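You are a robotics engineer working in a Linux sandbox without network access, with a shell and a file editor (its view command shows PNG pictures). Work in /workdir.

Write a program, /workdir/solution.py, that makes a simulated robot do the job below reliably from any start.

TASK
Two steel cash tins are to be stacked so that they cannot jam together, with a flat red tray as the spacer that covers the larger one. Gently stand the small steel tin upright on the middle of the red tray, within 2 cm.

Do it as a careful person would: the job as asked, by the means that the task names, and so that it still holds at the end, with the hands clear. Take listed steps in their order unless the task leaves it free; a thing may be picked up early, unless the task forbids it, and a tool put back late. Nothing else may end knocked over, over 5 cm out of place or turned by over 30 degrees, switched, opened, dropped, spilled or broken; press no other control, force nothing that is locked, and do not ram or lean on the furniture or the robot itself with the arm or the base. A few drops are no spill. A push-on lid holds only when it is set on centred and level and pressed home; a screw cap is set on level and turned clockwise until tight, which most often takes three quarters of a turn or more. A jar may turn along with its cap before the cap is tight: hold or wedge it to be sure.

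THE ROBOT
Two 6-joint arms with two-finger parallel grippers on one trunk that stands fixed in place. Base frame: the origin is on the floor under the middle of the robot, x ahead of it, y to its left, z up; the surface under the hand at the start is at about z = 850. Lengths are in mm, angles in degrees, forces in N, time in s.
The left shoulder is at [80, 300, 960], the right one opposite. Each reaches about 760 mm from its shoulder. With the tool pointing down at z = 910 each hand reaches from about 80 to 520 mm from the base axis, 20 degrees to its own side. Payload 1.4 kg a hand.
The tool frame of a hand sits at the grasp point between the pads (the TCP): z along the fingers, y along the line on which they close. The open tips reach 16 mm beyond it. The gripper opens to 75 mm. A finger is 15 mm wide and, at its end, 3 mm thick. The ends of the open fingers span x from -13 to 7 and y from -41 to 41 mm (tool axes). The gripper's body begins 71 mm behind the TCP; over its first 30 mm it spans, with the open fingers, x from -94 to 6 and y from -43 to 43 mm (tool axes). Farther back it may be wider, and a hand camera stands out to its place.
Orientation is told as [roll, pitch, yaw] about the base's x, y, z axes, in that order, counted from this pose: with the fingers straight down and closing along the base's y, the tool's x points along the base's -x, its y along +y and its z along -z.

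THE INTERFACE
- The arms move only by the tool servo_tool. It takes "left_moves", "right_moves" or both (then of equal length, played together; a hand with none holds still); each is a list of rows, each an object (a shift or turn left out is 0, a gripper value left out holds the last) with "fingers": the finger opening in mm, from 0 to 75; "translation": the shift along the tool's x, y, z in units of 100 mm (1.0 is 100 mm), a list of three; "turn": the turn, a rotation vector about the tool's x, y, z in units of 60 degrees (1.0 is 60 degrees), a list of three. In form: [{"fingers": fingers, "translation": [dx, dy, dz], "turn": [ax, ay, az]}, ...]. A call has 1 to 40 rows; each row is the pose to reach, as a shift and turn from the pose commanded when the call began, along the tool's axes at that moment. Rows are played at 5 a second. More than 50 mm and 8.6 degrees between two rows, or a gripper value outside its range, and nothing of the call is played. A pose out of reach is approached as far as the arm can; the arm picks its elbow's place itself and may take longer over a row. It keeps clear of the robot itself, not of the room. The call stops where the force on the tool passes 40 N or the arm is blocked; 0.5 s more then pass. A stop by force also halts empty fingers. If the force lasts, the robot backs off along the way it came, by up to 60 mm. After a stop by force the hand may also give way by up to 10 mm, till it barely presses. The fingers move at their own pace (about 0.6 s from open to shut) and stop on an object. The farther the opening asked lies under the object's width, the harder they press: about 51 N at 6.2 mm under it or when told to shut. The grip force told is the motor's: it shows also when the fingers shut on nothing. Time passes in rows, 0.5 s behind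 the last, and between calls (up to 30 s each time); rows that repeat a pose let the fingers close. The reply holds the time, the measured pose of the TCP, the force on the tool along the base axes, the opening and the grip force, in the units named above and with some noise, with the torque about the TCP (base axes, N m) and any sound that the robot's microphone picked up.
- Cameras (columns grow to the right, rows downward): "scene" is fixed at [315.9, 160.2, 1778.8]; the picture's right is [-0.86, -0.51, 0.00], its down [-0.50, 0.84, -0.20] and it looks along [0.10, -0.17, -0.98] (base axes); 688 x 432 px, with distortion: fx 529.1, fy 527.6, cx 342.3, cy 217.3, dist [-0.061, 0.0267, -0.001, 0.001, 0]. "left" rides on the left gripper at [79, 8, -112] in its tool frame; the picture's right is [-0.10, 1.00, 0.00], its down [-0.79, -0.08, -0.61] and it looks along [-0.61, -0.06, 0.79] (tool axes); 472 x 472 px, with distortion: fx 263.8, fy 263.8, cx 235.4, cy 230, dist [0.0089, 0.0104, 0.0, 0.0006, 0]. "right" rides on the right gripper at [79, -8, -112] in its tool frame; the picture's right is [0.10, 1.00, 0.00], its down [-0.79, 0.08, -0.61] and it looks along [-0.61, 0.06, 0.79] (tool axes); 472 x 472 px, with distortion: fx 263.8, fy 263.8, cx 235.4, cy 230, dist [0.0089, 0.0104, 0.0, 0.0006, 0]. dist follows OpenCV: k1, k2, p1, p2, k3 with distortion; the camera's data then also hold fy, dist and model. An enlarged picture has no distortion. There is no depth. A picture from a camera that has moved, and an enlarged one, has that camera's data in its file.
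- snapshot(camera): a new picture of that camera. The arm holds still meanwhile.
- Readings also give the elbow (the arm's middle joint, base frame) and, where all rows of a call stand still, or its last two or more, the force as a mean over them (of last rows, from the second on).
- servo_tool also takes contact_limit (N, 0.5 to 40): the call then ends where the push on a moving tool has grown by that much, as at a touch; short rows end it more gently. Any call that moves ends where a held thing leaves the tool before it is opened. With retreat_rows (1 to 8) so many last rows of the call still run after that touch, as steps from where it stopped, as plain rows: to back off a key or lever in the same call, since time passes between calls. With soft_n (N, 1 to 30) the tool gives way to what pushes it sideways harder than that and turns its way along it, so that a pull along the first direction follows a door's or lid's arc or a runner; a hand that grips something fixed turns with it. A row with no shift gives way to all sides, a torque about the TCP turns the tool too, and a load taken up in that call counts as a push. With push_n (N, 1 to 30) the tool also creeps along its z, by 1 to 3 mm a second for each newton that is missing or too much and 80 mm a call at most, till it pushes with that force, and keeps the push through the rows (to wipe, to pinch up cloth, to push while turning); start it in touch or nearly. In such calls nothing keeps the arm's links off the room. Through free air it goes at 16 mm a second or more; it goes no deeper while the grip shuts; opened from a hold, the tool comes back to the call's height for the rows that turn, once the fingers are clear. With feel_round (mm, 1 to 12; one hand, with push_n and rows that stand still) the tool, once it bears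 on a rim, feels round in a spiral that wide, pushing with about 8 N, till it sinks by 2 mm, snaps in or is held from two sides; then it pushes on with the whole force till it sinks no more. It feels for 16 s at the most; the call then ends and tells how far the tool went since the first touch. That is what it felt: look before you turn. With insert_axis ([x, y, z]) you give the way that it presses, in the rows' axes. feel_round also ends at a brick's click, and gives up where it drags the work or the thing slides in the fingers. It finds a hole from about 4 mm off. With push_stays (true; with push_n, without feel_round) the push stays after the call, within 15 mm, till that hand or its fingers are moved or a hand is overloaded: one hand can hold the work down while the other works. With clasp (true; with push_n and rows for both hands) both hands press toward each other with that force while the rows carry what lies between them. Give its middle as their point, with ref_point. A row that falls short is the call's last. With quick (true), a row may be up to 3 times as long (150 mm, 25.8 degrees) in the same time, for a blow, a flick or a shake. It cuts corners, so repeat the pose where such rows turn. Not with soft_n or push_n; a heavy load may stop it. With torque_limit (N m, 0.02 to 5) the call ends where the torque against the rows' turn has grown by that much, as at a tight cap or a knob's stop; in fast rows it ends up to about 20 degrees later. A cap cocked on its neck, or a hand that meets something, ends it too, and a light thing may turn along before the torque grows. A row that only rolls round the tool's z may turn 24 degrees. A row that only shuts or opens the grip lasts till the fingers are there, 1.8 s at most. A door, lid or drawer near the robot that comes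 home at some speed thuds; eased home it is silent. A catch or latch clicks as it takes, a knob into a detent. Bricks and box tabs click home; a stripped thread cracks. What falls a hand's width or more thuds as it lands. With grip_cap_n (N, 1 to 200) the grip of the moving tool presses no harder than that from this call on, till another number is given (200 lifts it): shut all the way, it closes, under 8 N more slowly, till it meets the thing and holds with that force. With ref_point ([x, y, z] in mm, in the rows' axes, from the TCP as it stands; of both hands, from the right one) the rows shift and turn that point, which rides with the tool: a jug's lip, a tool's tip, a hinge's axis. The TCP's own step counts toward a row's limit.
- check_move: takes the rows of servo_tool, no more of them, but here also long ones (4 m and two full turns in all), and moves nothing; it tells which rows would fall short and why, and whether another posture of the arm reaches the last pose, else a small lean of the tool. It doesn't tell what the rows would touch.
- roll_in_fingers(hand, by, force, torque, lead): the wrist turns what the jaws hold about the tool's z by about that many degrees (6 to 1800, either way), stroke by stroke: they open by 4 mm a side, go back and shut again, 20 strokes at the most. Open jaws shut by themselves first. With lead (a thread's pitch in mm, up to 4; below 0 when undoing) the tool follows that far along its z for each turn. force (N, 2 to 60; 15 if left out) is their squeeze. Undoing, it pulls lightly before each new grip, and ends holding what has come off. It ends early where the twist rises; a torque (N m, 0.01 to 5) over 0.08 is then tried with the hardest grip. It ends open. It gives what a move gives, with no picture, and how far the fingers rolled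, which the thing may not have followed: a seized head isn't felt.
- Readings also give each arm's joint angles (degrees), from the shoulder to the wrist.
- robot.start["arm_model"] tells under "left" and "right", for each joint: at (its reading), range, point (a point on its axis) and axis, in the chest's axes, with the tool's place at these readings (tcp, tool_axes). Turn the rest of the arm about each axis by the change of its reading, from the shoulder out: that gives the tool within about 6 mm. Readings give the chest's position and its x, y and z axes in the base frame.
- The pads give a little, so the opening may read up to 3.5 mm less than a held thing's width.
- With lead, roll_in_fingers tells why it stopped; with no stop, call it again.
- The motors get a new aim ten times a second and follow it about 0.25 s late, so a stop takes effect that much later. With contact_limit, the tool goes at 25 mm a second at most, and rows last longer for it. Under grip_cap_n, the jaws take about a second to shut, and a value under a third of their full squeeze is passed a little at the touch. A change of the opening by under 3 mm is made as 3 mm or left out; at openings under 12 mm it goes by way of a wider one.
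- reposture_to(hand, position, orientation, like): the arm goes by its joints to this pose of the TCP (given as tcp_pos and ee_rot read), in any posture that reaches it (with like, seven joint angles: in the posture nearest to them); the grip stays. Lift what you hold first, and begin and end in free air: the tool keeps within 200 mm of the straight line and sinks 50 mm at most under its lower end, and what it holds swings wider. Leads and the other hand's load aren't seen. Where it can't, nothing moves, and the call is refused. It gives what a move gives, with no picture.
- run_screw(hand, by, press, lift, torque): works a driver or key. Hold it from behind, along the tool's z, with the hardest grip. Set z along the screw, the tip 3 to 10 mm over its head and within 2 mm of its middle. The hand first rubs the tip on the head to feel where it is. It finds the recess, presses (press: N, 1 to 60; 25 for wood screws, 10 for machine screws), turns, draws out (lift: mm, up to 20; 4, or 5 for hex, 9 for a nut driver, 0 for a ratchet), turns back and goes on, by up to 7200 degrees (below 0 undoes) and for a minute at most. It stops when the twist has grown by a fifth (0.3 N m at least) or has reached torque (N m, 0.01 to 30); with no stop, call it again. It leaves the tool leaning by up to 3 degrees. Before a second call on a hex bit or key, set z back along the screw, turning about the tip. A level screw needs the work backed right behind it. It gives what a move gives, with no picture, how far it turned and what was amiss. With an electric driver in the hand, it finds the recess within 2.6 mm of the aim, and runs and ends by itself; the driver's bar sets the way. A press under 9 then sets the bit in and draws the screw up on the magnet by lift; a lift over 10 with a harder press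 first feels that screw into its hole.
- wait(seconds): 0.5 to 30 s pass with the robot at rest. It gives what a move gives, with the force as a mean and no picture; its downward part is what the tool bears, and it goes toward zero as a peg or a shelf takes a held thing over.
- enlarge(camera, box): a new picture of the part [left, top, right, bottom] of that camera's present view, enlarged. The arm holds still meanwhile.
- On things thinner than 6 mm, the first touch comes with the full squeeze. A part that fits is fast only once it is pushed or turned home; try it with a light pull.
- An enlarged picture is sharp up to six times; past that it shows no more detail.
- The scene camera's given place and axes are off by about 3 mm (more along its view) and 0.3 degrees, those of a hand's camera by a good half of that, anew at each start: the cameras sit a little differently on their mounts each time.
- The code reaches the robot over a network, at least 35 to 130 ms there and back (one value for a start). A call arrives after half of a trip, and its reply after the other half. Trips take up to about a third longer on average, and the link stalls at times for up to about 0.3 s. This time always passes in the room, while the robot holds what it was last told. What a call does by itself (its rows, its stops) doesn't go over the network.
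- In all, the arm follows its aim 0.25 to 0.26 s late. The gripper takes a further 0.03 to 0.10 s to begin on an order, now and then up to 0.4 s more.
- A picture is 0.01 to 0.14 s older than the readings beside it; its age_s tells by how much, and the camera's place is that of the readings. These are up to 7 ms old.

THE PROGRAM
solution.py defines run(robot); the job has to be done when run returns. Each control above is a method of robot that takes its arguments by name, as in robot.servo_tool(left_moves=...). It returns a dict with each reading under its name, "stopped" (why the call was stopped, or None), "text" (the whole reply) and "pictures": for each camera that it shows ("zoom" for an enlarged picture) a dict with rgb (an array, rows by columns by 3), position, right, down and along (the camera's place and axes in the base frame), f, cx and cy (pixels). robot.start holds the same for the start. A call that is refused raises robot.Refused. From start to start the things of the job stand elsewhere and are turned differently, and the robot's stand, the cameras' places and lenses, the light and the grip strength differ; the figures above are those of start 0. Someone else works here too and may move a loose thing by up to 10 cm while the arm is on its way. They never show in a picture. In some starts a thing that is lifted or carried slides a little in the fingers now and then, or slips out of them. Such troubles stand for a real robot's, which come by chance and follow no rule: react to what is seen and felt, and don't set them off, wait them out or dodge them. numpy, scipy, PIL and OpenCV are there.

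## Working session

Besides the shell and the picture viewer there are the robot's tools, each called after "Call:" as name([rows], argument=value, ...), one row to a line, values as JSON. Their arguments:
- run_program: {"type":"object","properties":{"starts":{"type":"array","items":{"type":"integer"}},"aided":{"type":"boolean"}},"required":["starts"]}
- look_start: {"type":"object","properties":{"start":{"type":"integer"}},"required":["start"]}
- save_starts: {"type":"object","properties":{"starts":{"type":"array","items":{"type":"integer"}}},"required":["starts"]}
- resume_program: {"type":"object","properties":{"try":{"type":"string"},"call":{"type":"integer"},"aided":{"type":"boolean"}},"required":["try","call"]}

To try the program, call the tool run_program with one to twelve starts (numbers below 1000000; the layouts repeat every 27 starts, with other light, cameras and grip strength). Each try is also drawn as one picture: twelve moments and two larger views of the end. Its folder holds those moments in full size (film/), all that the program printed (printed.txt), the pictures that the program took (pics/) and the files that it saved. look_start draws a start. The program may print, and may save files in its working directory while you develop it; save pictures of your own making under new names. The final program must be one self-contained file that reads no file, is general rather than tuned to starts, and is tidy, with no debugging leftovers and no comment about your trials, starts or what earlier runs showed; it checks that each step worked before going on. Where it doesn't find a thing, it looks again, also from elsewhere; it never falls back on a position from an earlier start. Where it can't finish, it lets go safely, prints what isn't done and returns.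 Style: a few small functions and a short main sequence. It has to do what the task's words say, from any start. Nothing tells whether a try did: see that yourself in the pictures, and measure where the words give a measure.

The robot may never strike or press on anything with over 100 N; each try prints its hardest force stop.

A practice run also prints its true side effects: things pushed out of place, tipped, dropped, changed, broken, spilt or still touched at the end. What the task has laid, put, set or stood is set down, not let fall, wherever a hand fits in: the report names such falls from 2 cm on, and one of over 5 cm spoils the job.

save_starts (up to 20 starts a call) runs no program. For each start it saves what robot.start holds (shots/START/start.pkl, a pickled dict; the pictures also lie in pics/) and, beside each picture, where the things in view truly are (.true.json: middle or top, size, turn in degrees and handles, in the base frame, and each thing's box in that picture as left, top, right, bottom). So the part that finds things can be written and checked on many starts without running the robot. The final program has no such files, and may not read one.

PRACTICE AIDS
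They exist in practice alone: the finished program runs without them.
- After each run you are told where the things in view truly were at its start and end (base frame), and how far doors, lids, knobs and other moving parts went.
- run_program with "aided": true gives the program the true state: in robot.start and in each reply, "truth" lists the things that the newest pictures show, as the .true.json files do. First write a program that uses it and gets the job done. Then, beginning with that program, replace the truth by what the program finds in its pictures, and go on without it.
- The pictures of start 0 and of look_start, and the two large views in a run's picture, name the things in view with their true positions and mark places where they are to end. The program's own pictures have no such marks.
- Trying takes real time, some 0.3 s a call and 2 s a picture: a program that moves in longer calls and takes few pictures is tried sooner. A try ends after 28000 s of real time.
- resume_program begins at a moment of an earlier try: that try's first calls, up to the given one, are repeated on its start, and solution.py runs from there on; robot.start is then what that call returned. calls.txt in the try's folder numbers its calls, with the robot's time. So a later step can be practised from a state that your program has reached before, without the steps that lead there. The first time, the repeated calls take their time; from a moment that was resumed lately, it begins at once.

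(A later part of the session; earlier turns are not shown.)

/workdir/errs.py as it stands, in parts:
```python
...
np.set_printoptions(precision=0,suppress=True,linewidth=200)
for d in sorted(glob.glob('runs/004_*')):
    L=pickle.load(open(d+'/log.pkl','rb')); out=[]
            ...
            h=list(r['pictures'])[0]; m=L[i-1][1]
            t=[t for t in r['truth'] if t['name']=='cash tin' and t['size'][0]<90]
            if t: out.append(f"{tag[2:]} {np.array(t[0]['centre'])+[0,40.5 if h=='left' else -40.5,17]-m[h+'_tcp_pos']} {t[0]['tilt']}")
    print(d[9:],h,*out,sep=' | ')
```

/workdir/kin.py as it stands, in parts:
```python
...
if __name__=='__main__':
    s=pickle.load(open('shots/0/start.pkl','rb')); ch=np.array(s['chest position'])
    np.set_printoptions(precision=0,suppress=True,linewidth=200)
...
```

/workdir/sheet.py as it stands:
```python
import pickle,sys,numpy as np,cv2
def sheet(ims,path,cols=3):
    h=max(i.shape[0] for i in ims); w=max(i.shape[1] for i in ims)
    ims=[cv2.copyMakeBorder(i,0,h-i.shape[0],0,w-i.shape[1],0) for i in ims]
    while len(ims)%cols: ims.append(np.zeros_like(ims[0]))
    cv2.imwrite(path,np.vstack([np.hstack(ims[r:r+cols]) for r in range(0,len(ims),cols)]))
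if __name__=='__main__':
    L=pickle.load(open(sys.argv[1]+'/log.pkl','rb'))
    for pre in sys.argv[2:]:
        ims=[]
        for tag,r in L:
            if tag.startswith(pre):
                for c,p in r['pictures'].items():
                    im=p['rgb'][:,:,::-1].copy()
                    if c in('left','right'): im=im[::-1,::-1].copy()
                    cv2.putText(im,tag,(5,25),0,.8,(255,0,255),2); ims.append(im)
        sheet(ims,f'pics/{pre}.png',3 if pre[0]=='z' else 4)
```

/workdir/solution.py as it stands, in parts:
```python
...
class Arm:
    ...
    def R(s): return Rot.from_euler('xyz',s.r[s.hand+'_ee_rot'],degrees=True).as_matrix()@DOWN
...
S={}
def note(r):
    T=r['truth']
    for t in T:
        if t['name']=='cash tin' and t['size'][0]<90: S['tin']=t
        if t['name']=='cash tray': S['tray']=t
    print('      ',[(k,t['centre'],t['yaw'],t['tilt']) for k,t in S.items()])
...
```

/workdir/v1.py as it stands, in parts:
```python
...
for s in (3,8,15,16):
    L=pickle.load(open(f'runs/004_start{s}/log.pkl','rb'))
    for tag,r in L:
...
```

View /workdir/pics/a.png

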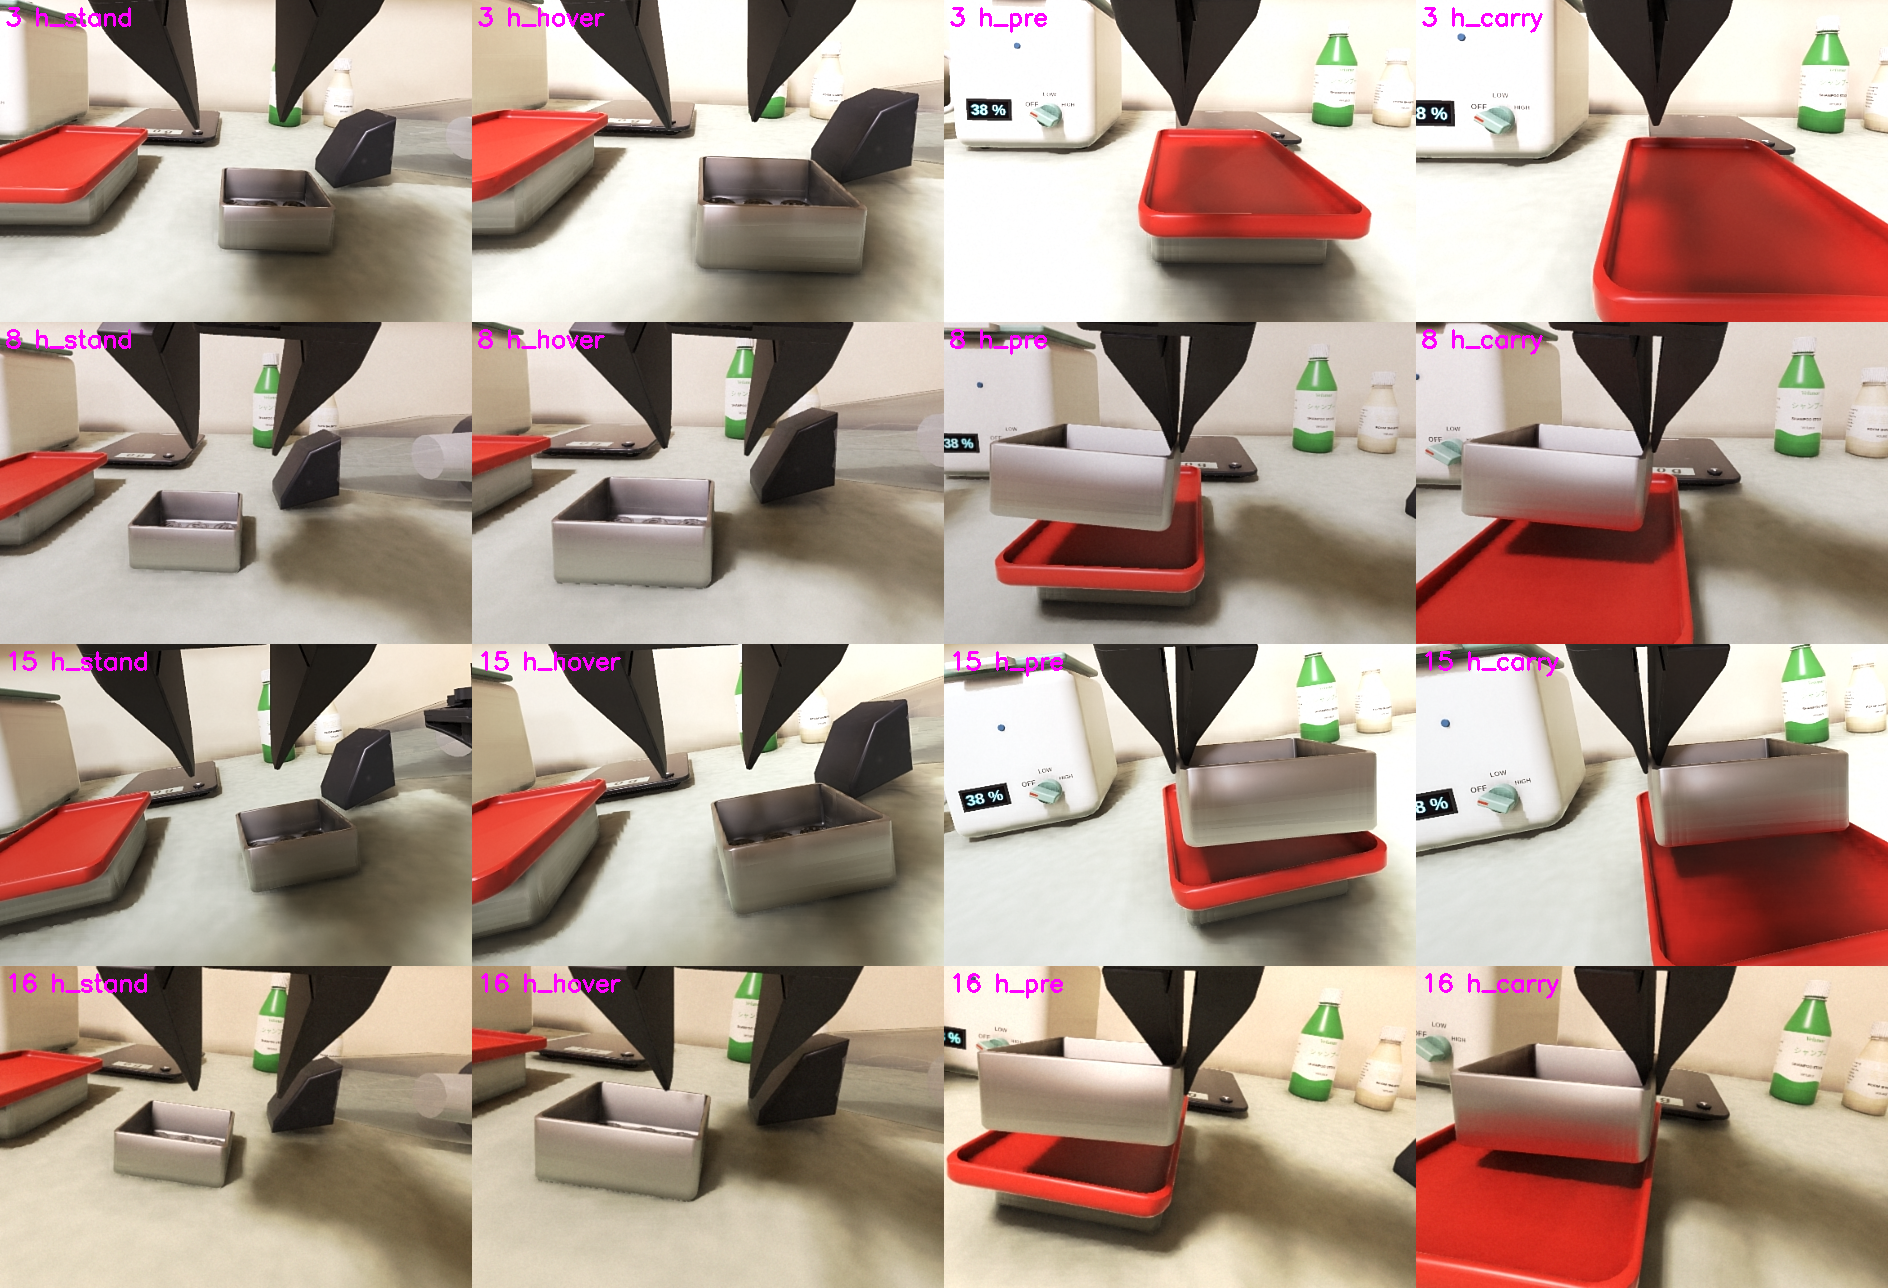

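```bash
cd /workdir; cat > vis.py <<'E'
from collections import namedtuple

import cv2
import numpy as np
from scipy.spatial.transform import Rotation

Shape = namedtuple("Shape", "length width height corner red")
TIN = Shape(68.0, 84.0, 34.0, 6.0, False)
TRAY = Shape(160.0, 110.0, 12.0, 11.0, True)
COUNTER_Z = 850.0
TRAY_FLOOR = 4.0
TRAY_Z = COUNTER_Z + 34.0
AREA = (320.0, 780.0, -460.0, 460.0)
CELL = 2.0


def pose(position=(0, 0, 0), yaw=0.0, pitch=0.0, roll=0.0):
    matrix = np.eye(4)
    matrix[:3, :3] = Rotation.from_euler("xyz", [roll, pitch, yaw], degrees=True).as_matrix()
    matrix[:3, 3] = position
    return matrix


def apply(frame, points):
    return np.asarray(points, float) @ frame[:3, :3].T + frame[:3, 3]


def yaw_of(frame):
    return np.degrees(np.arctan2(frame[1, 0], frame[0, 0]))


def project(picture, points):
    """Pixel places (column, row) of points in the base frame."""
    rays = points - picture["position"]
    depth = np.maximum(rays @ picture["along"], 1.0)
    x, y = rays @ picture["right"] / depth, rays @ picture["down"] / depth
    k1, k2, p1, p2, k3 = picture.get("dist", np.zeros(5))
    r2 = np.minimum(x * x + y * y, 2.0)
    radial = 1 + r2 * (k1 + r2 * (k2 + r2 * k3))
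    u = x * radial + 2 * p1 * x * y + p2 * (r2 + 2 * x * x)
    v = y * radial + 2 * p2 * x * y + p1 * (r2 + 2 * y * y)
    return np.stack([u * picture["f"] + picture["cx"], v * picture.get("fy", picture["f"]) + picture["cy"]], -1)


def sample(image, pixels):
    pixels = pixels.astype(np.float32)
    return cv2.remap(image, pixels[..., 0], pixels[..., 1], cv2.INTER_LINEAR)


def redness(rgb):
    r, g, b = np.moveaxis(cv2.GaussianBlur(rgb.astype(np.float32), (0, 0), 0.7), -1, 0)
    return np.clip((r - g - 1.5 * np.abs(g - b)) / (r + 25) / 0.4, 0, 1)


def edge_field(rgb, shape):
    """Thin edges; each holds its doubled normal direction, scaled by its strength (0 to 1)."""
    if shape.red:
        image = redness(rgb)[..., None] * 0.6
    else:
        image = np.log(cv2.GaussianBlur(rgb.astype(np.float32), (0, 0), 0.8) + 20)
    gx, gy = np.gradient(image, axis=1), np.gradient(image, axis=0)
    tensor = ((gx + 1j * gy) ** 2).mean(-1)
    size, normal = np.sqrt(np.abs(tensor)).astype(np.float32), np.angle(tensor) / 2
    grid = np.dstack(np.meshgrid(np.arange(size.shape[1]), np.arange(size.shape[0])))
    step = np.dstack([np.cos(normal), np.sin(normal)])
    ridge = (size >= sample(size, grid + step)) & (size > sample(size, grid - step))
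    weight = ridge * np.clip((size - 0.01) / 0.04, 0, 1)
    return (weight[..., None] * np.dstack([np.cos(2 * normal), np.sin(2 * normal)])).astype(np.float32)


def spread(field, blur):
    return cv2.GaussianBlur(field, (0, 0), blur) * np.float32(blur * 2.5)


def ring(shape):
    """Points round a shape's footprint, with their outward normals."""
    a, b, r = shape.length / 2, shape.width / 2, shape.corner
    points, normals = [], []
    for k in range(4):
        turn = pose(yaw=90 * k)
        out, half = (a, b) if k % 2 == 0 else (b, a)
        side = [[out, t, 0] for t in np.linspace(r - half, half - r, 14)]
        points += [*apply(turn, side), apply(turn, [out - 0.29 * r, half - 0.29 * r, 0])]
        normals += [turn[:3, 0]] * 14 + [apply(turn, [0.707, 0.707, 0])]
    return np.array(points), np.array(normals)


def outline(shape, eye):
    """Points and directions of the edges seen from eye, all in the shape's own frame."""
    foot, normals = ring(shape)
    up = np.array([0, 0, 1.0])
    along = np.cross(up, normals)
    facing = np.sum((eye - foot) * normals, 1) > 0
    top = ~facing if shape.red else np.ones_like(facing)
    points = [foot[top] + shape.height * up, foot[facing]]
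    directions = [along[top], along[facing]]
    if eye[2] < np.linalg.norm(eye[:2]) and not shape.red:
        bearing = np.angle((foot - eye)[:, :2] @ [1, 1j] / -(eye[:2] @ [1, 1j]))
        for flank in foot[[bearing.argmin(), bearing.argmax()]]:
            points.append(flank + np.linspace(0.15, 0.85, 8)[:, None] * shape.height * up)
            directions.append(np.tile(up, (8, 1)))
    return np.vstack(points), np.vstack(directions)


def fit(picture, shape, guess, sigma, pivot=None, hidden=None):
    """The pose near guess whose outline lies best on the picture's edges, and how well (0 to 1).

    sigma holds the expected errors: three shifts, then three turns about pivot, in the base axes.
    """
    pivot = guess[:3, 3] if pivot is None else pivot
    points, directions = outline(shape, apply(np.linalg.inv(guess), picture["position"]))
    points, directions = apply(guess, points) - pivot, directions @ guess[:3, :3].T
    field = edge_field(picture["rgb"], shape)
    if hidden is not None:
        hull = cv2.convexHull(project(picture, hidden).astype(np.int32))
        cv2.fillConvexPoly(field, hull, (0, 0))
        cv2.polylines(field, [hull], True, (0, 0), 9)

    def match(errors, edges):
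        turns = Rotation.from_rotvec(errors[:, 3:], degrees=True).as_matrix().transpose(0, 2, 1)
        moved = points @ turns + pivot + errors[:, None, :3]
        pixels = project(picture, moved)
        tangent = (project(picture, moved + directions @ turns) - pixels) @ [1, 1j]
        agreement = -(sample(edges, pixels) @ [1, 1j] * np.exp(-2j * np.angle(tangent))).real
        return np.clip(agreement, 0, 1).mean(1)

    rng = np.random.default_rng(0)
    trials = rng.normal(size=(3000, 6)) * 1.3
    for blur in (8, 6, 4.5, 3.2, 2.3, 1.7, 1.3):
        edges = spread(field, blur)
        for _ in range(3):
            merit = match(trials * sigma, edges) - 0.004 * np.sum(trials ** 2, 1)
            best = trials[np.argsort(-merit)[:60]]
            parents = best[rng.integers(60, size=(3, 600))]
            trials = np.vstack([best, parents[0] + 0.5 * (parents[1] - parents[2])])
    error = best[:10].mean(0) * sigma
    change = np.eye(4)
    change[:3, :3] = Rotation.from_rotvec(error[3:], degrees=True).as_matrix()
    change[:3, 3] = pivot + error[:3] - change[:3, :3] @ pivot
    return change @ guess, match(error[None], edges)[0]
E
cat > t_hand.py <<'E'
import pickle,glob,sys,time,numpy as np,cv2
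from vis import *
from sheet import sheet
np.set_printoptions(precision=1,suppress=True,linewidth=200)
DOWN=pose(pitch=180)
def tool(r,h):
    a=r[h+'_ee_rot']; return pose(r[h+'_tcp_pos'],a[2],a[1],a[0])@DOWN
def eul(M): return Rotation.from_matrix(M[:3,:3]).as_euler('xyz',degrees=True)
def draw(im,p,shape,P,col):
    pts,_=outline(shape,apply(np.linalg.inv(P),p['position']))
    for u,v in project(p,apply(P,pts)): cv2.circle(im,(int(round(u)),int(round(v))),1,col,-1)
def tru(r,S):
    for t in r['truth']:
        if t['name']=='cash tin' and t['size'][0]<90: S['tin']=pose(np.array(t['centre'])-[0,0,17],t['yaw']+90); S['tilt']=t['tilt']
        if t['name']=='cash tray': S['tray']=pose(np.array(t['centre'])-[0,0,6],t['yaw'])
SIG=np.array([6,8,6,3,3,3.])
if __name__=='__main__':
  ims=[]
  for d in sorted(glob.glob('runs/004_*')):
    L=pickle.load(open(d+'/log.pkl','rb')); S={}; tru(L[0][1],S)
    for i,(tag,r) in enumerate(L):
        if tag not in('h_stand','h_hover','h_down','h_pre','h_carry'): continue
        h,p=list(r['pictures'].items())[0]; T=tool(L[i-1][1],h); tru(r,S); side=1 if h=='left' else -1
        im=p['rgb'][:,:,::-1].copy(); t0=time.time()
        if tag in('h_stand','h_hover','h_down'):
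            P,sc=fit(p,TIN,S['tin'],SIG,T[:3,3])
            E=S['tin']@np.linalg.inv(P)
            print(d[9:],tag,'%.2f'%sc,'tcp err',apply(E,T[:3,3])-T[:3,3],'rot',eul(E),'%.1fs'%(time.time()-t0))
            draw(im,p,TIN,P,(0,255,0))
        else:
            G=pose([0,side*40.5,32],pitch=-45)@DOWN
            P,sc=fit(p,TIN,T@np.linalg.inv(G),np.array([5,3,5,3,4,2.]),T[:3,3])
            f=ring(TIN)[0]
            Y,sy=fit(p,TRAY,S['tray'],SIG,T[:3,3],apply(P,np.vstack([f,f+[0,0,34]])))
            rel=np.linalg.inv(Y)@P; trel=np.linalg.inv(S['tray'])@S['tin']
            print(d[9:],tag,'%.2f %.2f'%(sc,sy),'rel err',apply(rel,[0,0,17])-apply(trel,[0,0,17]),'rot',eul(rel),'true yaw %.0f tilt'%yaw_of(trel),S['tilt'],'tcp in tin',(np.linalg.inv(P)@T)[:3,3])
            draw(im,p,TIN,P,(0,255,0)); draw(im,p,TRAY,Y,(255,255,0))
        im=im[::-1,::-1][150:].copy(); cv2.putText(im,f'{d[14:]} {tag}',(5,25),0,.8,(255,0,255),2); ims.append(im)
  sheet(ims[:20],'pics/a.png',5);sheet(ims[20:40],'pics/b.png',5);sheet(ims[40:],'pics/c.png',5)
E
python3 t_hand.py
```

```text
start1 h_stand 0.80 tcp err [-6.5  5.4 -2.7] rot [ 0.6 -0.   0.7] 0.2s
start1 h_hover 0.74 tcp err [-3.8 -1.4 -5.5] rot [ 1.3 -1.1  1.9] 0.2s
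start1 h_down 0.70 tcp err [-3.  -0.9 -4.6] rot [1.4 0.5 2.3] 0.2s
start1 h_pre 0.67 0.47 rel err [-3.3  0.2  0.6] rot [0.9 2.3 2.3] true yaw 2 tilt 3 tcp in tin [-2.3 38.2 30.7]
start1 h_carry 0.60 0.29 rel err [-2.4 -1.   2.1] rot [0.5 1.1 1.6] true yaw 2 tilt 2 tcp in tin [-3.6 38.6 30.8]
start10 h_stand 0.62 tcp err [-6.9  9.8 -4.8] rot [ 3.5 -0.3 -0.4] 0.2s
start10 h_hover 0.65 tcp err [-5.9  6.9 -7.4] rot [ 2.6 -0.6 -0.8] 0.2s
start10 h_down 0.57 tcp err [-6.2  3.3 -5.2] rot [ 5.1 -1.1  2.8] 0.2s
start10 h_pre 0.69 0.46 rel err [-4.2 -0.1  1.5] rot [4.  1.7 0.5] true yaw 1 tilt 5 tcp in tin [-4.3 40.5 29. ]
start10 h_carry 0.62 0.31 rel err [-3.6  0.7  2.1] rot [ 3.4  0.4 -0.1] true yaw 1 tilt 4 tcp in tin [-4.1 40.7 29.1]
start12 h_stand 0.56 tcp err [  0.4  13.7 -13.9] rot [0.7 2.1 1. ] 0.2s
start12 h_hover 0.55 tcp err [ -2.1  12.2 -11.7] rot [1.5 2.5 1.3] 0.2s
start12 h_down 0.50 tcp err [  1.   11.3 -11.6] rot [2.5 2.2 2.2] 0.2s
start12 h_pre 0.65 0.45 rel err [-4.3 -0.4  0.8] rot [ 0.9 -1.1  0.1] true yaw 1 tilt 1 tcp in tin [ 2.4 40.6 24.7]
start12 h_carry 0.64 0.25 rel err [-0.8 -2.7  4.3] rot [ 3.  -8.5  2. ] true yaw 1 tilt 6 tcp in tin [ 3.7 42.  30. ]
start13 h_stand 0.58 tcp err [ 1.2  9.6 -8.1] rot [1.8 2.2 2.9] 0.2s
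start13 h_hover 0.57 tcp err [ 0.6 10.6 -9.8] rot [0.8 2.  2.8] 0.2s
start13 h_down 0.60 tcp err [  5.2   9.2 -11.1] rot [0.9 1.9 2.7] 0.2s
start13 h_pre 0.57 0.48 rel err [-4.4 -0.2  1.3] rot [-1.9 -0.8  0.8] true yaw 2 tilt 2 tcp in tin [ 6.5 43.  25.5]
start13 h_carry 0.57 0.25 rel err [-2.3 -4.1  4. ] rot [ 1.6 -2.1  1.8] true yaw 2 tilt 2 tcp in tin [ 6.8 43.  24.3]
start15 h_stand 0.72 tcp err [-5.4  3.5  0.5] rot [ 3.1 -2.5 -2.3] 0.2s
start15 h_hover 0.69 tcp err [-3.6  0.3 -0.3] rot [ 3.4 -2.5 -2.6] 0.2s
start15 h_down 0.67 tcp err [-3.2 -0.6  0.3] rot [ 4.3 -2.  -0.3] 0.2s
start15 h_pre 0.68 0.46 rel err [-2.3 -1.1  0.8] rot [ 6.   1.5 -1.1] true yaw -2 tilt 6 tcp in tin [-1.5 39.8 36. ]
start15 h_carry 0.67 0.26 rel err [3.2 0.6 0.3] rot [ 4.6  2.  -0.9] true yaw -2 tilt 6 tcp in tin [-1.  40.1 36.1]
start16 h_stand 0.72 tcp err [-5.5 -4.6 -9.2] rot [-2.7  1.  -0.3] 0.2s
start16 h_hover 0.72 tcp err [-5.4 -4.5 -9.4] rot [-0.6  1.  -1.3] 0.2s
start16 h_down 0.71 tcp err [-2.9 -2.9 -7.9] rot [-2.7  2.5 -2. ] 0.2s
start16 h_pre 0.61 0.31 rel err [-2.1 -1.  -6. ] rot [-5.1  8.6  3.6] true yaw 1 tilt 4 tcp in tin [ -4.3 -41.4  31. ]
start16 h_carry 0.66 0.35 rel err [-7.4  1.8  1.2] rot [-4.1 -7.8 -0.3] true yaw 0 tilt 5 tcp in tin [ -0.7 -42.8  33.4]
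start25 h_stand 0.69 tcp err [-3.4  7.3 -5.8] rot [ 1.4  0.4 -1.4] 0.3s
start25 h_hover 0.61 tcp err [-1.   2.  -7.3] rot [ 2.  -0.8  0.2] 0.3s
start25 h_down 0.57 tcp err [ 1.5  2.8 -6.3] rot [2.7 0.3 0. ] 0.2s
start25 h_pre 0.62 0.47 rel err [-2.6 -1.   0.9] rot [2.7 1.2 0.6] true yaw -1 tilt 3 tcp in tin [ 2.8 41.  30.2]
start25 h_carry 0.61 0.26 rel err [ 2. -1.  1.] rot [ 2.5  1.7 -1.2] true yaw -1 tilt 2 tcp in tin [ 1.6 40.4 30.1]
start26 h_stand 0.71 tcp err [ -7.4  -6.9 -13.4] rot [-3.6  2.7  0.9] 0.3s
start26 h_hover 0.59 tcp err [ -9.7  -6.8 -11.7] rot [-2.5  2.4 -0.6] 0.2s
start26 h_down 0.62 tcp err [ -4.6  -6.9 -12.2] rot [-2.9  4.6  0.7] 0.2s
start26 h_pre 0.62 0.27 rel err [-5.1  2.4  1.6] rot [-6.2 -3.6  2.8] true yaw 3 tilt 5 tcp in tin [ -1.9 -42.6  26.4]
start26 h_carry 0.66 0.25 rel err [-9.5  3.   2.9] rot [-6.8 -2.4  2.7] true yaw 2 tilt 5 tcp in tin [ -0.5 -41.7  25.4]
start3 h_stand 0.69 tcp err [-8.6 -3.5  1.4] rot [-6.6 -1.4  1.4] 0.2s
start3 h_hover 0.69 tcp err [-5.2 -7.2  1.1] rot [-5.7 -2.1  2. ] 0.2s
start3 h_down 0.63 tcp err [-2.1 -5.9  1.3] rot [-6.3 -1.4  0.2] 0.2s
start3 h_pre 0.39 0.42 rel err [-26.2 198.2  54.5] rot [ 4.6  1.  -0.2] true yaw 2 tilt 0 tcp in tin [ 5.8 32.3 35.4]
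start3 h_carry 0.41 0.25 rel err [ 33.3 197.3  50.6] rot [5.  6.5 2.7] true yaw 2 tilt 0 tcp in tin [-2.2 31.1 37.1]
start7 h_stand 0.67 tcp err [-3.2 -1.3  1.6] rot [-1.9 -1.3  0.7] 0.2s
start7 h_hover 0.64 tcp err [-0.3 -3.   1.4] rot [-1.4 -1.9  1.1] 0.2s
start7 h_down 0.54 tcp err [ 1.9 -1.1  1.8] rot [-1.9 -0.6 -0.6] 0.2s
start7 h_pre 0.62 0.48 rel err [-3.3 -0.3  1. ] rot [-1.   0.6  0.4] true yaw 0 tilt 2 tcp in tin [ 1.9 42.1 36.5]
start7 h_carry 0.59 0.29 rel err [-2.8 -1.3  1.6] rot [-1.1  0.8 -0.5] true yaw 0 tilt 2 tcp in tin [ 0.8 41.9 36.9]
start8 h_stand 0.71 tcp err [-10.9   0.2   8.3] rot [ 3.7 -3.  -0.8] 0.2s
start8 h_hover 0.68 tcp err [-9.5  0.6  9.2] rot [ 4.  -2.  -1.1] 0.2s
start8 h_down 0.77 tcp err [-8.9  1.9  9.9] rot [ 2.8 -1.5 -2. ] 0.2s
start8 h_pre 0.64 0.46 rel err [-1.7  0.9 -0.3] rot [3.2 1.9 0.4] true yaw -1 tilt 4 tcp in tin [ -8.5 -43.1  44.5]
start8 h_carry 0.65 0.29 rel err [ 7.4  1.1 -0.2] rot [3.8 1.9 0.2] true yaw -1 tilt 4 tcp in tin [-10.  -43.7  44.8]
start9 h_stand 0.77 tcp err [-6.5 -3.  -4.5] rot [-2.4 -0.5 -0.8] 0.2s
start9 h_hover 0.68 tcp err [-4.7 -1.7 -3.7] rot [-1.9  0.6 -1.6] 0.2s
start9 h_down 0.70 tcp err [-2.5 -1.6 -4.6] rot [-2.2  1.  -0.9] 0.2s
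start9 h_pre 0.65 0.43 rel err [-5.1  1.2  1.8] rot [-3.5 -3.6  0.6] true yaw 1 tilt 3 tcp in tin [ -2.  -41.6  30. ]
start9 h_carry 0.57 0.34 rel err [-7.4  1.5  0.7] rot [-2.5 -2.4  0.3] true yaw 0 tilt 3 tcp in tin [ -3.2 -41.7  30.4]
```

View /workdir/pics/b.png

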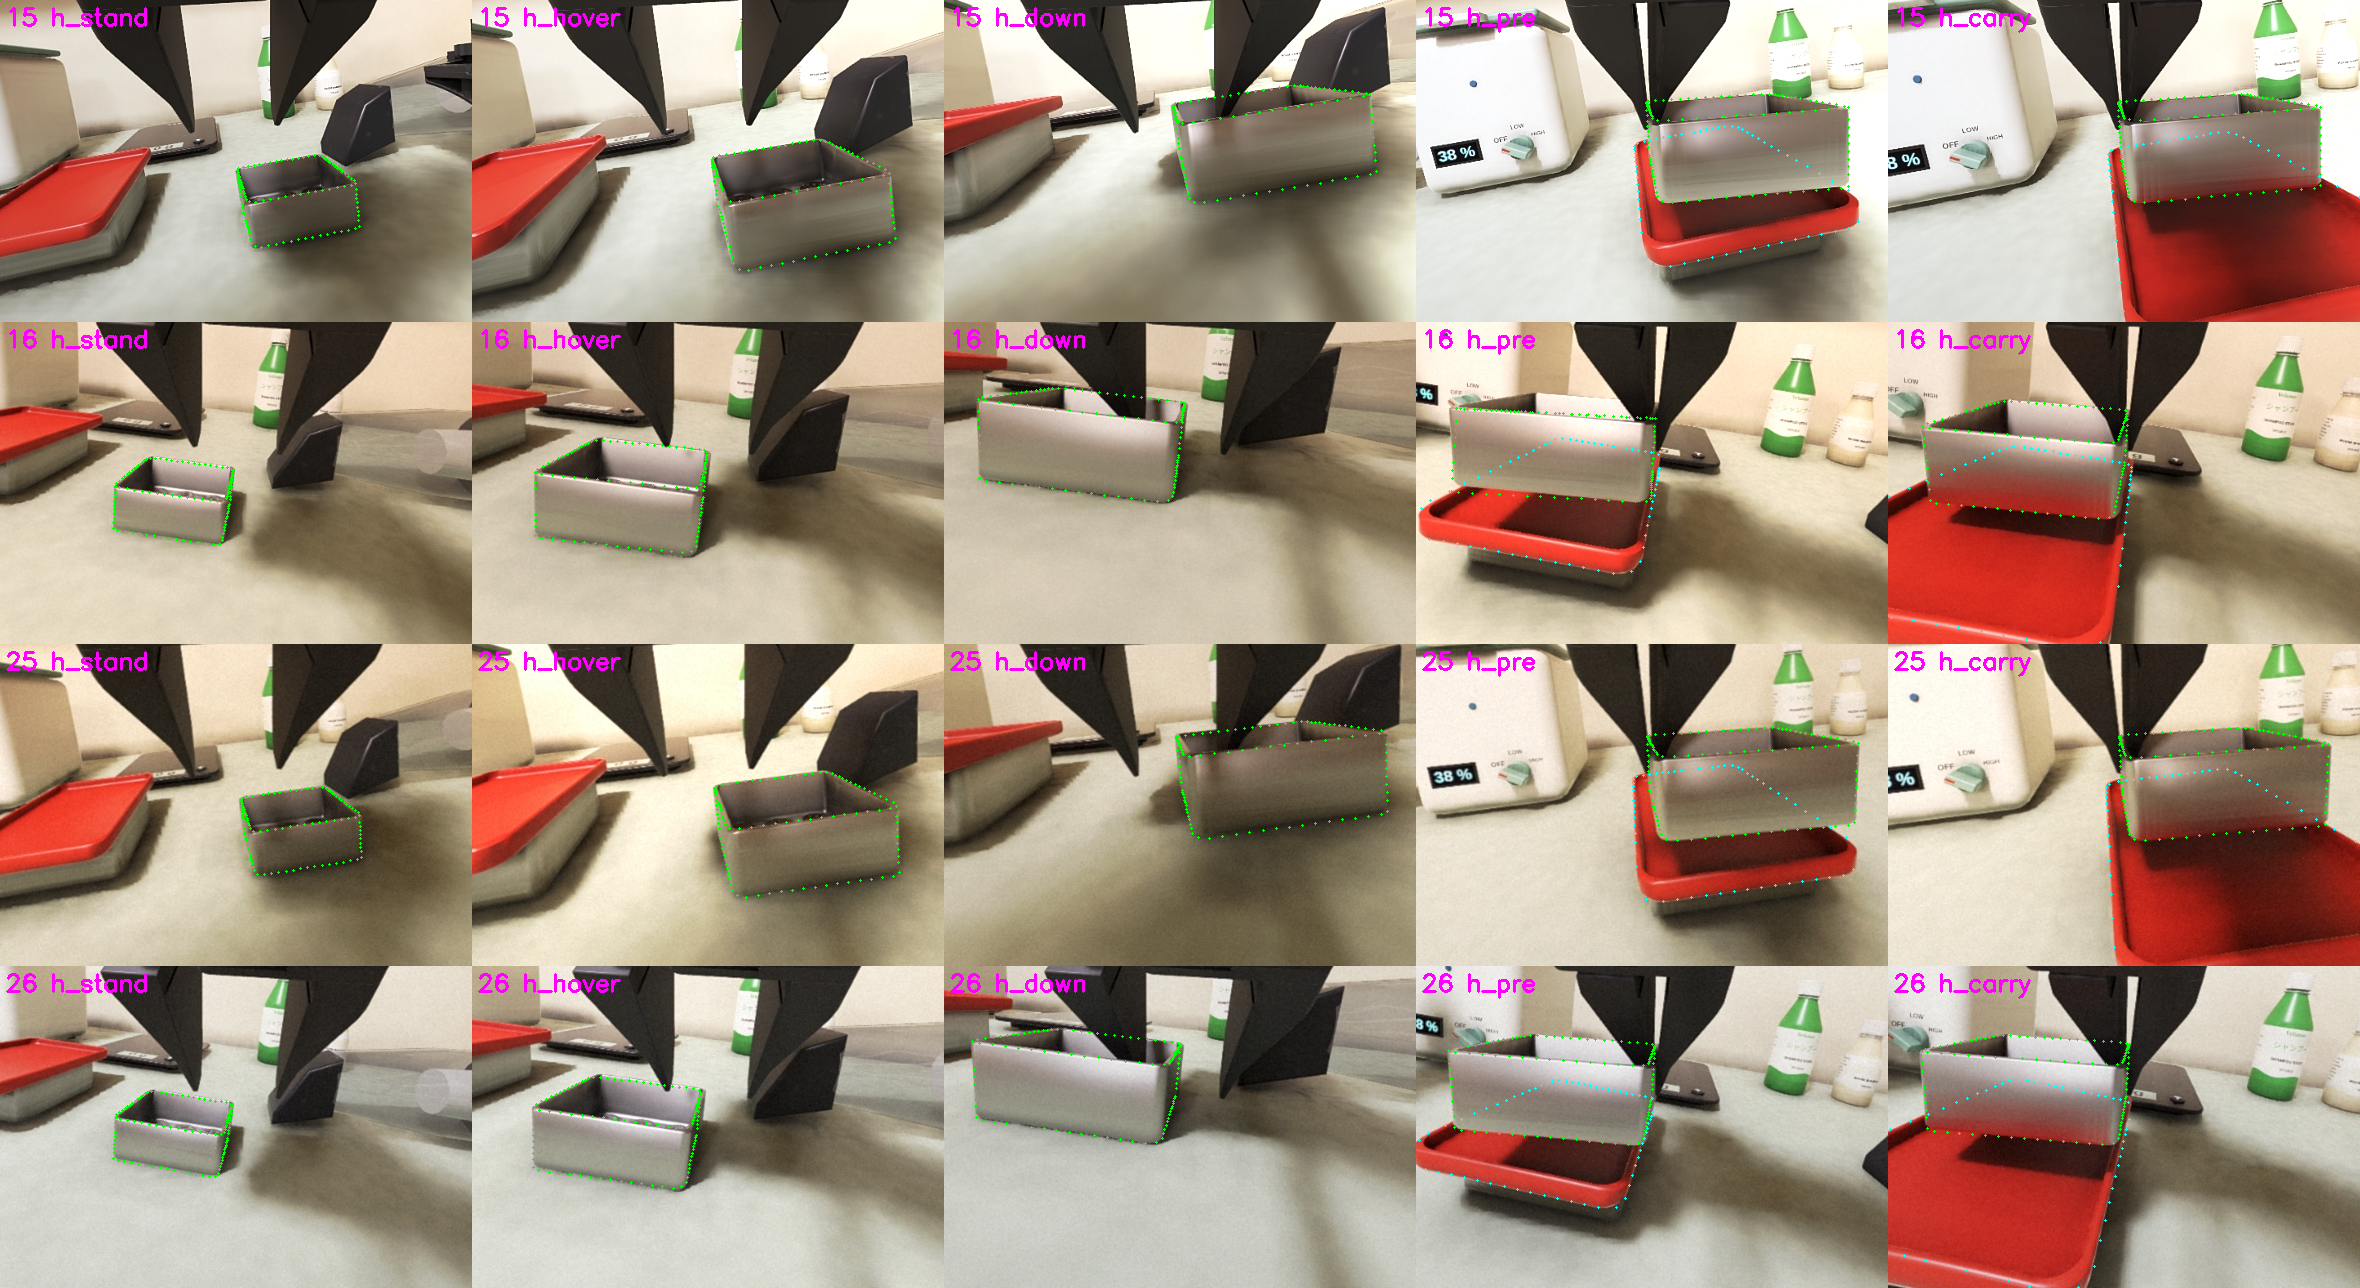

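```bash
cd /workdir; cat > v2.py <<'E'
import pickle,numpy as np,cv2
from vis import *
from sheet import sheet
ims=[]
for s,tg,shape,box in ((3,'h_pre',TRAY,(170,250,470,450)),(16,'h_pre',TIN,(0,210,300,410)),(16,'h_pre',TRAY,(0,270,300,470))):
    L=pickle.load(open(f'runs/004_start{s}/log.pkl','rb'))
    p=list([r for t,r in L if t==tg][0]['pictures'].values())[0]
    e=np.linalg.norm(edge_field(p['rgb'],shape),axis=2)
    for im in (p['rgb'][:,:,::-1],np.dstack([np.uint8(e*255)]*3)):
        im=im[::-1,::-1][box[1]:box[3],box[0]:box[2]]
        ims.append(cv2.resize(im,None,fx=2.3,fy=2.3,interpolation=cv2.INTER_CUBIC))
sheet(ims,'pics/a.png',2)
E
python3 v2.py
```

```text
(no output)
```

View /workdir/pics/a.png

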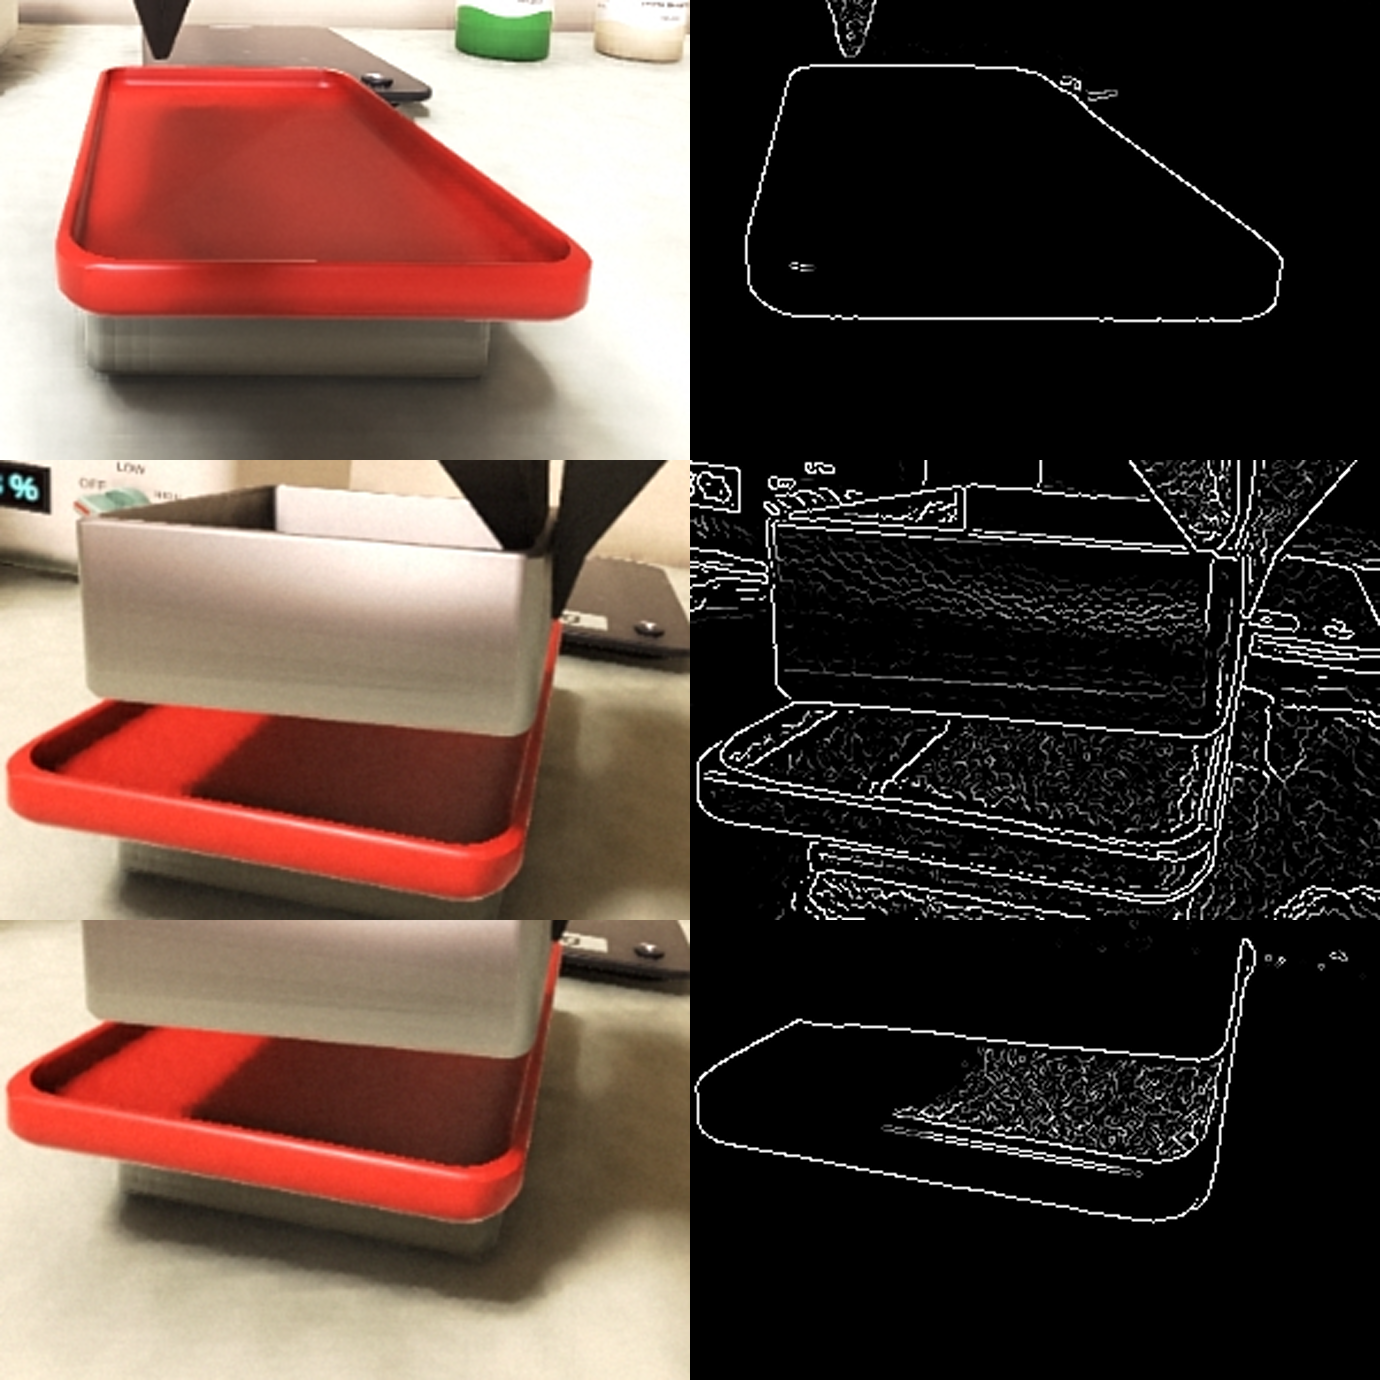

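```bash
cd /workdir; python3 - <<'E'
s=open('vis.py').read()
a=s.index('def redness'); 
s=s[:a]+'''def red_mask(rgb):
    """1 on the largest red patch of a picture, with its holes filled."""
    r, g, b = np.moveaxis(cv2.GaussianBlur(rgb.astype(np.float32), (0, 0), 0.8), -1, 0)
    red = np.uint8(r - g - 1.5 * np.abs(g - b) > 0.2 * (r + 25))
    patches = cv2.findContours(red, cv2.RETR_EXTERNAL, cv2.CHAIN_APPROX_SIMPLE)[0]
    largest = sorted(patches, key=cv2.contourArea)[-1:]
    return cv2.drawContours(np.zeros(red.shape, np.float32), largest, -1, 1, cv2.FILLED)


def edge_field(rgb, shape):
    """Thin edges; each holds its doubled normal direction, scaled by its strength (0 to 1)."""
    if shape.red:
        image = cv2.GaussianBlur(red_mask(rgb), (0, 0), 1.0)[..., None]
    else:
        image = np.log(cv2.GaussianBlur(rgb.astype(np.float32), (0, 0), 0.8) + 20)
    tensor = ((np.gradient(image, axis=1) + 1j * np.gradient(image, axis=0)) ** 2).mean(-1)
    size, normal = np.sqrt(np.abs(tensor)).astype(np.float32), np.angle(tensor) / 2
    grid = np.dstack(np.meshgrid(np.arange(size.shape[1]), np.arange(size.shape[0])))
    step = np.dstack([np.cos(normal), np.sin(normal)])
    ridge = (size >= sample(size, grid + step)) & (size > sample(size, grid - step))
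    weight = ridge * np.clip((size - 0.01) / 0.04, 0, 1)
    return (weight[..., None] * np.dstack([np.cos(2 * normal), np.sin(2 * normal)])).astype(np.float32)


def spread(field, blur):
    return cv2.GaussianBlur(field, (0, 0), blur) * np.float32(blur * 2.5)


def ring(shape):
    """Points round a shape's footprint, with their outward normals."""
    a, b, r = shape.length / 2, shape.width / 2, shape.corner
    points, normals = [], []
    for k in range(4):
        turn = pose(yaw=90 * k)
        out, half = (a, b) if k % 2 == 0 else (b, a)
        side = [[out, t, 0] for t in np.linspace(r - half, half - r, int(half / 2.5))]
        points += [*apply(turn, side), apply(turn, [out - 0.29 * r, half - 0.29 * r, 0])]
        normals += [turn[:3, 0]] * len(side) + [apply(turn, [0.707, 0.707, 0])]
    return np.array(points), np.array(normals)


def outline(shape, eye):
    """The edges seen from eye, in the shape's own frame: points, directions, and which lie behind the rim."""
    foot, normals = ring(shape)
    foot = foot - shape.bevel * normals
    along = np.cross(UP, normals)
    facing = np.sum((eye - foot) * normals, 1) > 0
    top = ~facing if shape.red else np.ones_like(facing)
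    points = [foot[top] + (shape.height - shape.bevel) * UP, foot[facing] + shape.bevel * UP]
    directions = [along[top], along[facing]]
    if eye[2] < np.linalg.norm(eye[:2]):
        bearing = np.angle((foot - eye)[:, :2] @ [1, 1j] / -(eye[:2] @ [1, 1j]))
        heights = np.arange(5, shape.height - 3, 4)[:, None]
        for flank in (bearing.argmin(), bearing.argmax()):
            points.append(foot[flank] + shape.bevel * normals[flank] + heights * UP)
            directions.append(np.ones_like(heights) * UP)
    points = np.vstack(points)
    return points, np.vstack(directions), np.isin(np.arange(len(points)), np.flatnonzero(~facing[top]))


def fit(picture, shape, guess, sigma, pivot=None, hidden=None):
    """The pose near guess whose outline lies best on the picture's edges, and how well (0 to 1).

    sigma holds the expected errors: three shifts, then three turns about pivot, in the base axes.
    hidden holds the corners of a thing that stands in front.
    """
    pivot = guess[:3, 3] if pivot is None else pivot
    visible = np.ones(picture["rgb"].shape[:2], np.float32)
    if hidden is not None:
        hull = cv2.convexHull(project(picture, hidden).astype(np.int32))
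        visible = cv2.erode(cv2.fillConvexPoly(visible, hull, 0), np.ones((7, 7)))
    field = edge_field(picture["rgb"], shape) * visible[..., None]

    def poses(trials):
        change = np.tile(np.eye(4), (len(trials), 1, 1))
        change[:, :3, :3] = Rotation.from_rotvec((trials * sigma)[:, 3:], degrees=True).as_matrix()
        change[:, :3, 3] = pivot + (trials * sigma)[:, :3] - change[:, :3, :3] @ pivot
        return change @ guess

    def match(frames, edges):
        """How well each frame fits; the first says which edges are in view."""
        eyes = np.linalg.inv(frames)[:, :3] @ np.append(picture["position"], 1)
        points, directions, behind = outline(shape, eyes[0])
        turns = frames[:, :3, :3].transpose(0, 2, 1)
        placed = points @ turns + frames[:, None, :3, 3]
        pixels = project(picture, placed)
        tangent = (project(picture, placed + directions @ turns) - pixels) @ [1, 1j]
        agreement = np.clip(-(sample(edges, pixels) @ [1, 1j] * np.exp(-2j * np.angle(tangent))).real, 0, 1)
        agreement[:, behind] *= np.clip((eyes[:, 2:] - shape.height) / 8, 0.5, 1)
        weights = np.sqrt(np.abs(tangent[0])) * sample(visible, pixels[:1])[0]
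        return agreement @ weights / max(weights.sum(), 30)

    rng = np.random.default_rng(0)
    trials = np.vstack([np.zeros(6), rng.normal(size=(4000, 6)) * 1.3])
    for blur in (8, 6, 4.5, 3.2, 2.3, 1.7, 1.3):
        edges = spread(field, blur)
        for _ in range(4):
            merit = match(poses(trials), edges) - 0.004 * np.sum(trials ** 2, 1)
            best = trials[np.argsort(-merit)[:80]]
            parents = best[rng.integers(len(best), size=(3, 600))]
            trials = np.vstack([best, parents[0] + 0.6 * (parents[1] - parents[2])])
    found = poses(best[:10].mean(0)[None])
    return found[0], match(found, edges)[0]
'''
s=s.replace('"length width height corner red"','"length width height corner bevel red"').replace('6.0, False','6.0, 0.4, False').replace('11.0, True','11.0, 0.6, True').replace('CELL = 2.0','CELL = 2.0\nUP = np.array([0.0, 0.0, 1.0])')
open('vis.py','w').write(s)
t=open('t_hand.py').read().replace('pts,_=outline','pts,_,_=outline'); open('t_hand.py','w').write(t)
E
cat > t_cal.py <<'E'
from t_hand import *
data=[]
for d in sorted(glob.glob('runs/004_*')):
    L=pickle.load(open(d+'/log.pkl','rb')); S={}; tru(L[0][1],S)
    for i,(tag,r) in enumerate(L):
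        if tag[:2]!='h_': continue
        h,p=list(r['pictures'].items())[0]; T=tool(L[i-1][1],h); tru(r,S)
        data.append((d[14:],tag,h,p,T,dict(S)))
if __name__=='__main__':
  for bev in (0,0.4,0.8):
    for c in (4,6):
        sh=TIN._replace(bevel=bev,corner=c); R=[]
        for s,tag,h,p,T,S in data:
            if tag in('h_stand','h_hover'):
                P,sc=fit(p,sh,S['tin'],SIG,T[:3,3]); E=S['tin']@np.linalg.inv(P); R.append(np.r_[sc*100,apply(E,T[:3,3])-T[:3,3],eul(E)])
        print('tin',bev,c,np.mean(R,0))
  for bev in (0,0.6,1.2):
    for c in (9,12):
        sh=TRAY._replace(bevel=bev,corner=c); R=[]
        for s,tag,h,p,T,S in data:
            if s=='3' and tag in('h_pre','h_carry','h_off','h_lower'):
                P,sc=fit(p,sh,S['tray'],SIG,T[:3,3]); E=S['tray']@np.linalg.inv(P); R.append(np.r_[sc*100,apply(E,T[:3,3])-T[:3,3],eul(E)])
        print('tray',bev,c,np.mean(R,0),R[0])
E
python3 t_cal.py
```

```text
tin 0 4 [70.9 -5.3  2.3 -3.9 -0.2  0.1 -0.3]
tin 0 6 [69.3 -4.   2.1 -4.6 -0.1 -0.1 -0.1]
tin 0.4 4 [70.5 -4.8  2.  -4.6  0.   0.1 -0.2]
tin 0.4 6 [70.9 -3.2  2.2 -5.1 -0.2  0.2 -0.4]
tin 0.8 4 [69.7 -4.3  1.9 -4.6 -0.   0.4 -0.1]
tin 0.8 6 [71.1 -2.4  1.3 -5.6  0.1  0.4  0. ]
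tray 0 9 [86.8 -6.8 -2.8  8.7 -5.4 -2.2  2.4] [86.1 -6.  -4.6  6.9 -5.7 -2.1  2.5]
tray 0 12 [84.1 -7.  -3.5  8.8 -5.  -2.1  2.5] [82.5 -5.3 -4.9  6.4 -5.6 -2.2  2.7]
tray 0.6 9 [85.  -5.1 -3.6  8.3 -5.2 -2.   2.5] [85.2 -4.1 -5.4  6.7 -5.5 -1.7  2.5]
tray 0.6 12 [87.6 -4.5 -3.9  8.  -5.  -2.   2.5] [89.9 -3.1 -5.1  6.  -5.7 -1.8  2.5]
tray 1.2 9 [80.5 -2.  -4.3  7.  -5.4 -2.   2.4] [81.3 -1.2 -6.   5.7 -5.4 -1.6  2.6]
tray 1.2 12 [80.4 -2.6 -4.6  7.3 -5.  -1.9  2.5] [86.3 -1.  -6.   5.5 -5.4 -1.6  2.6]
```

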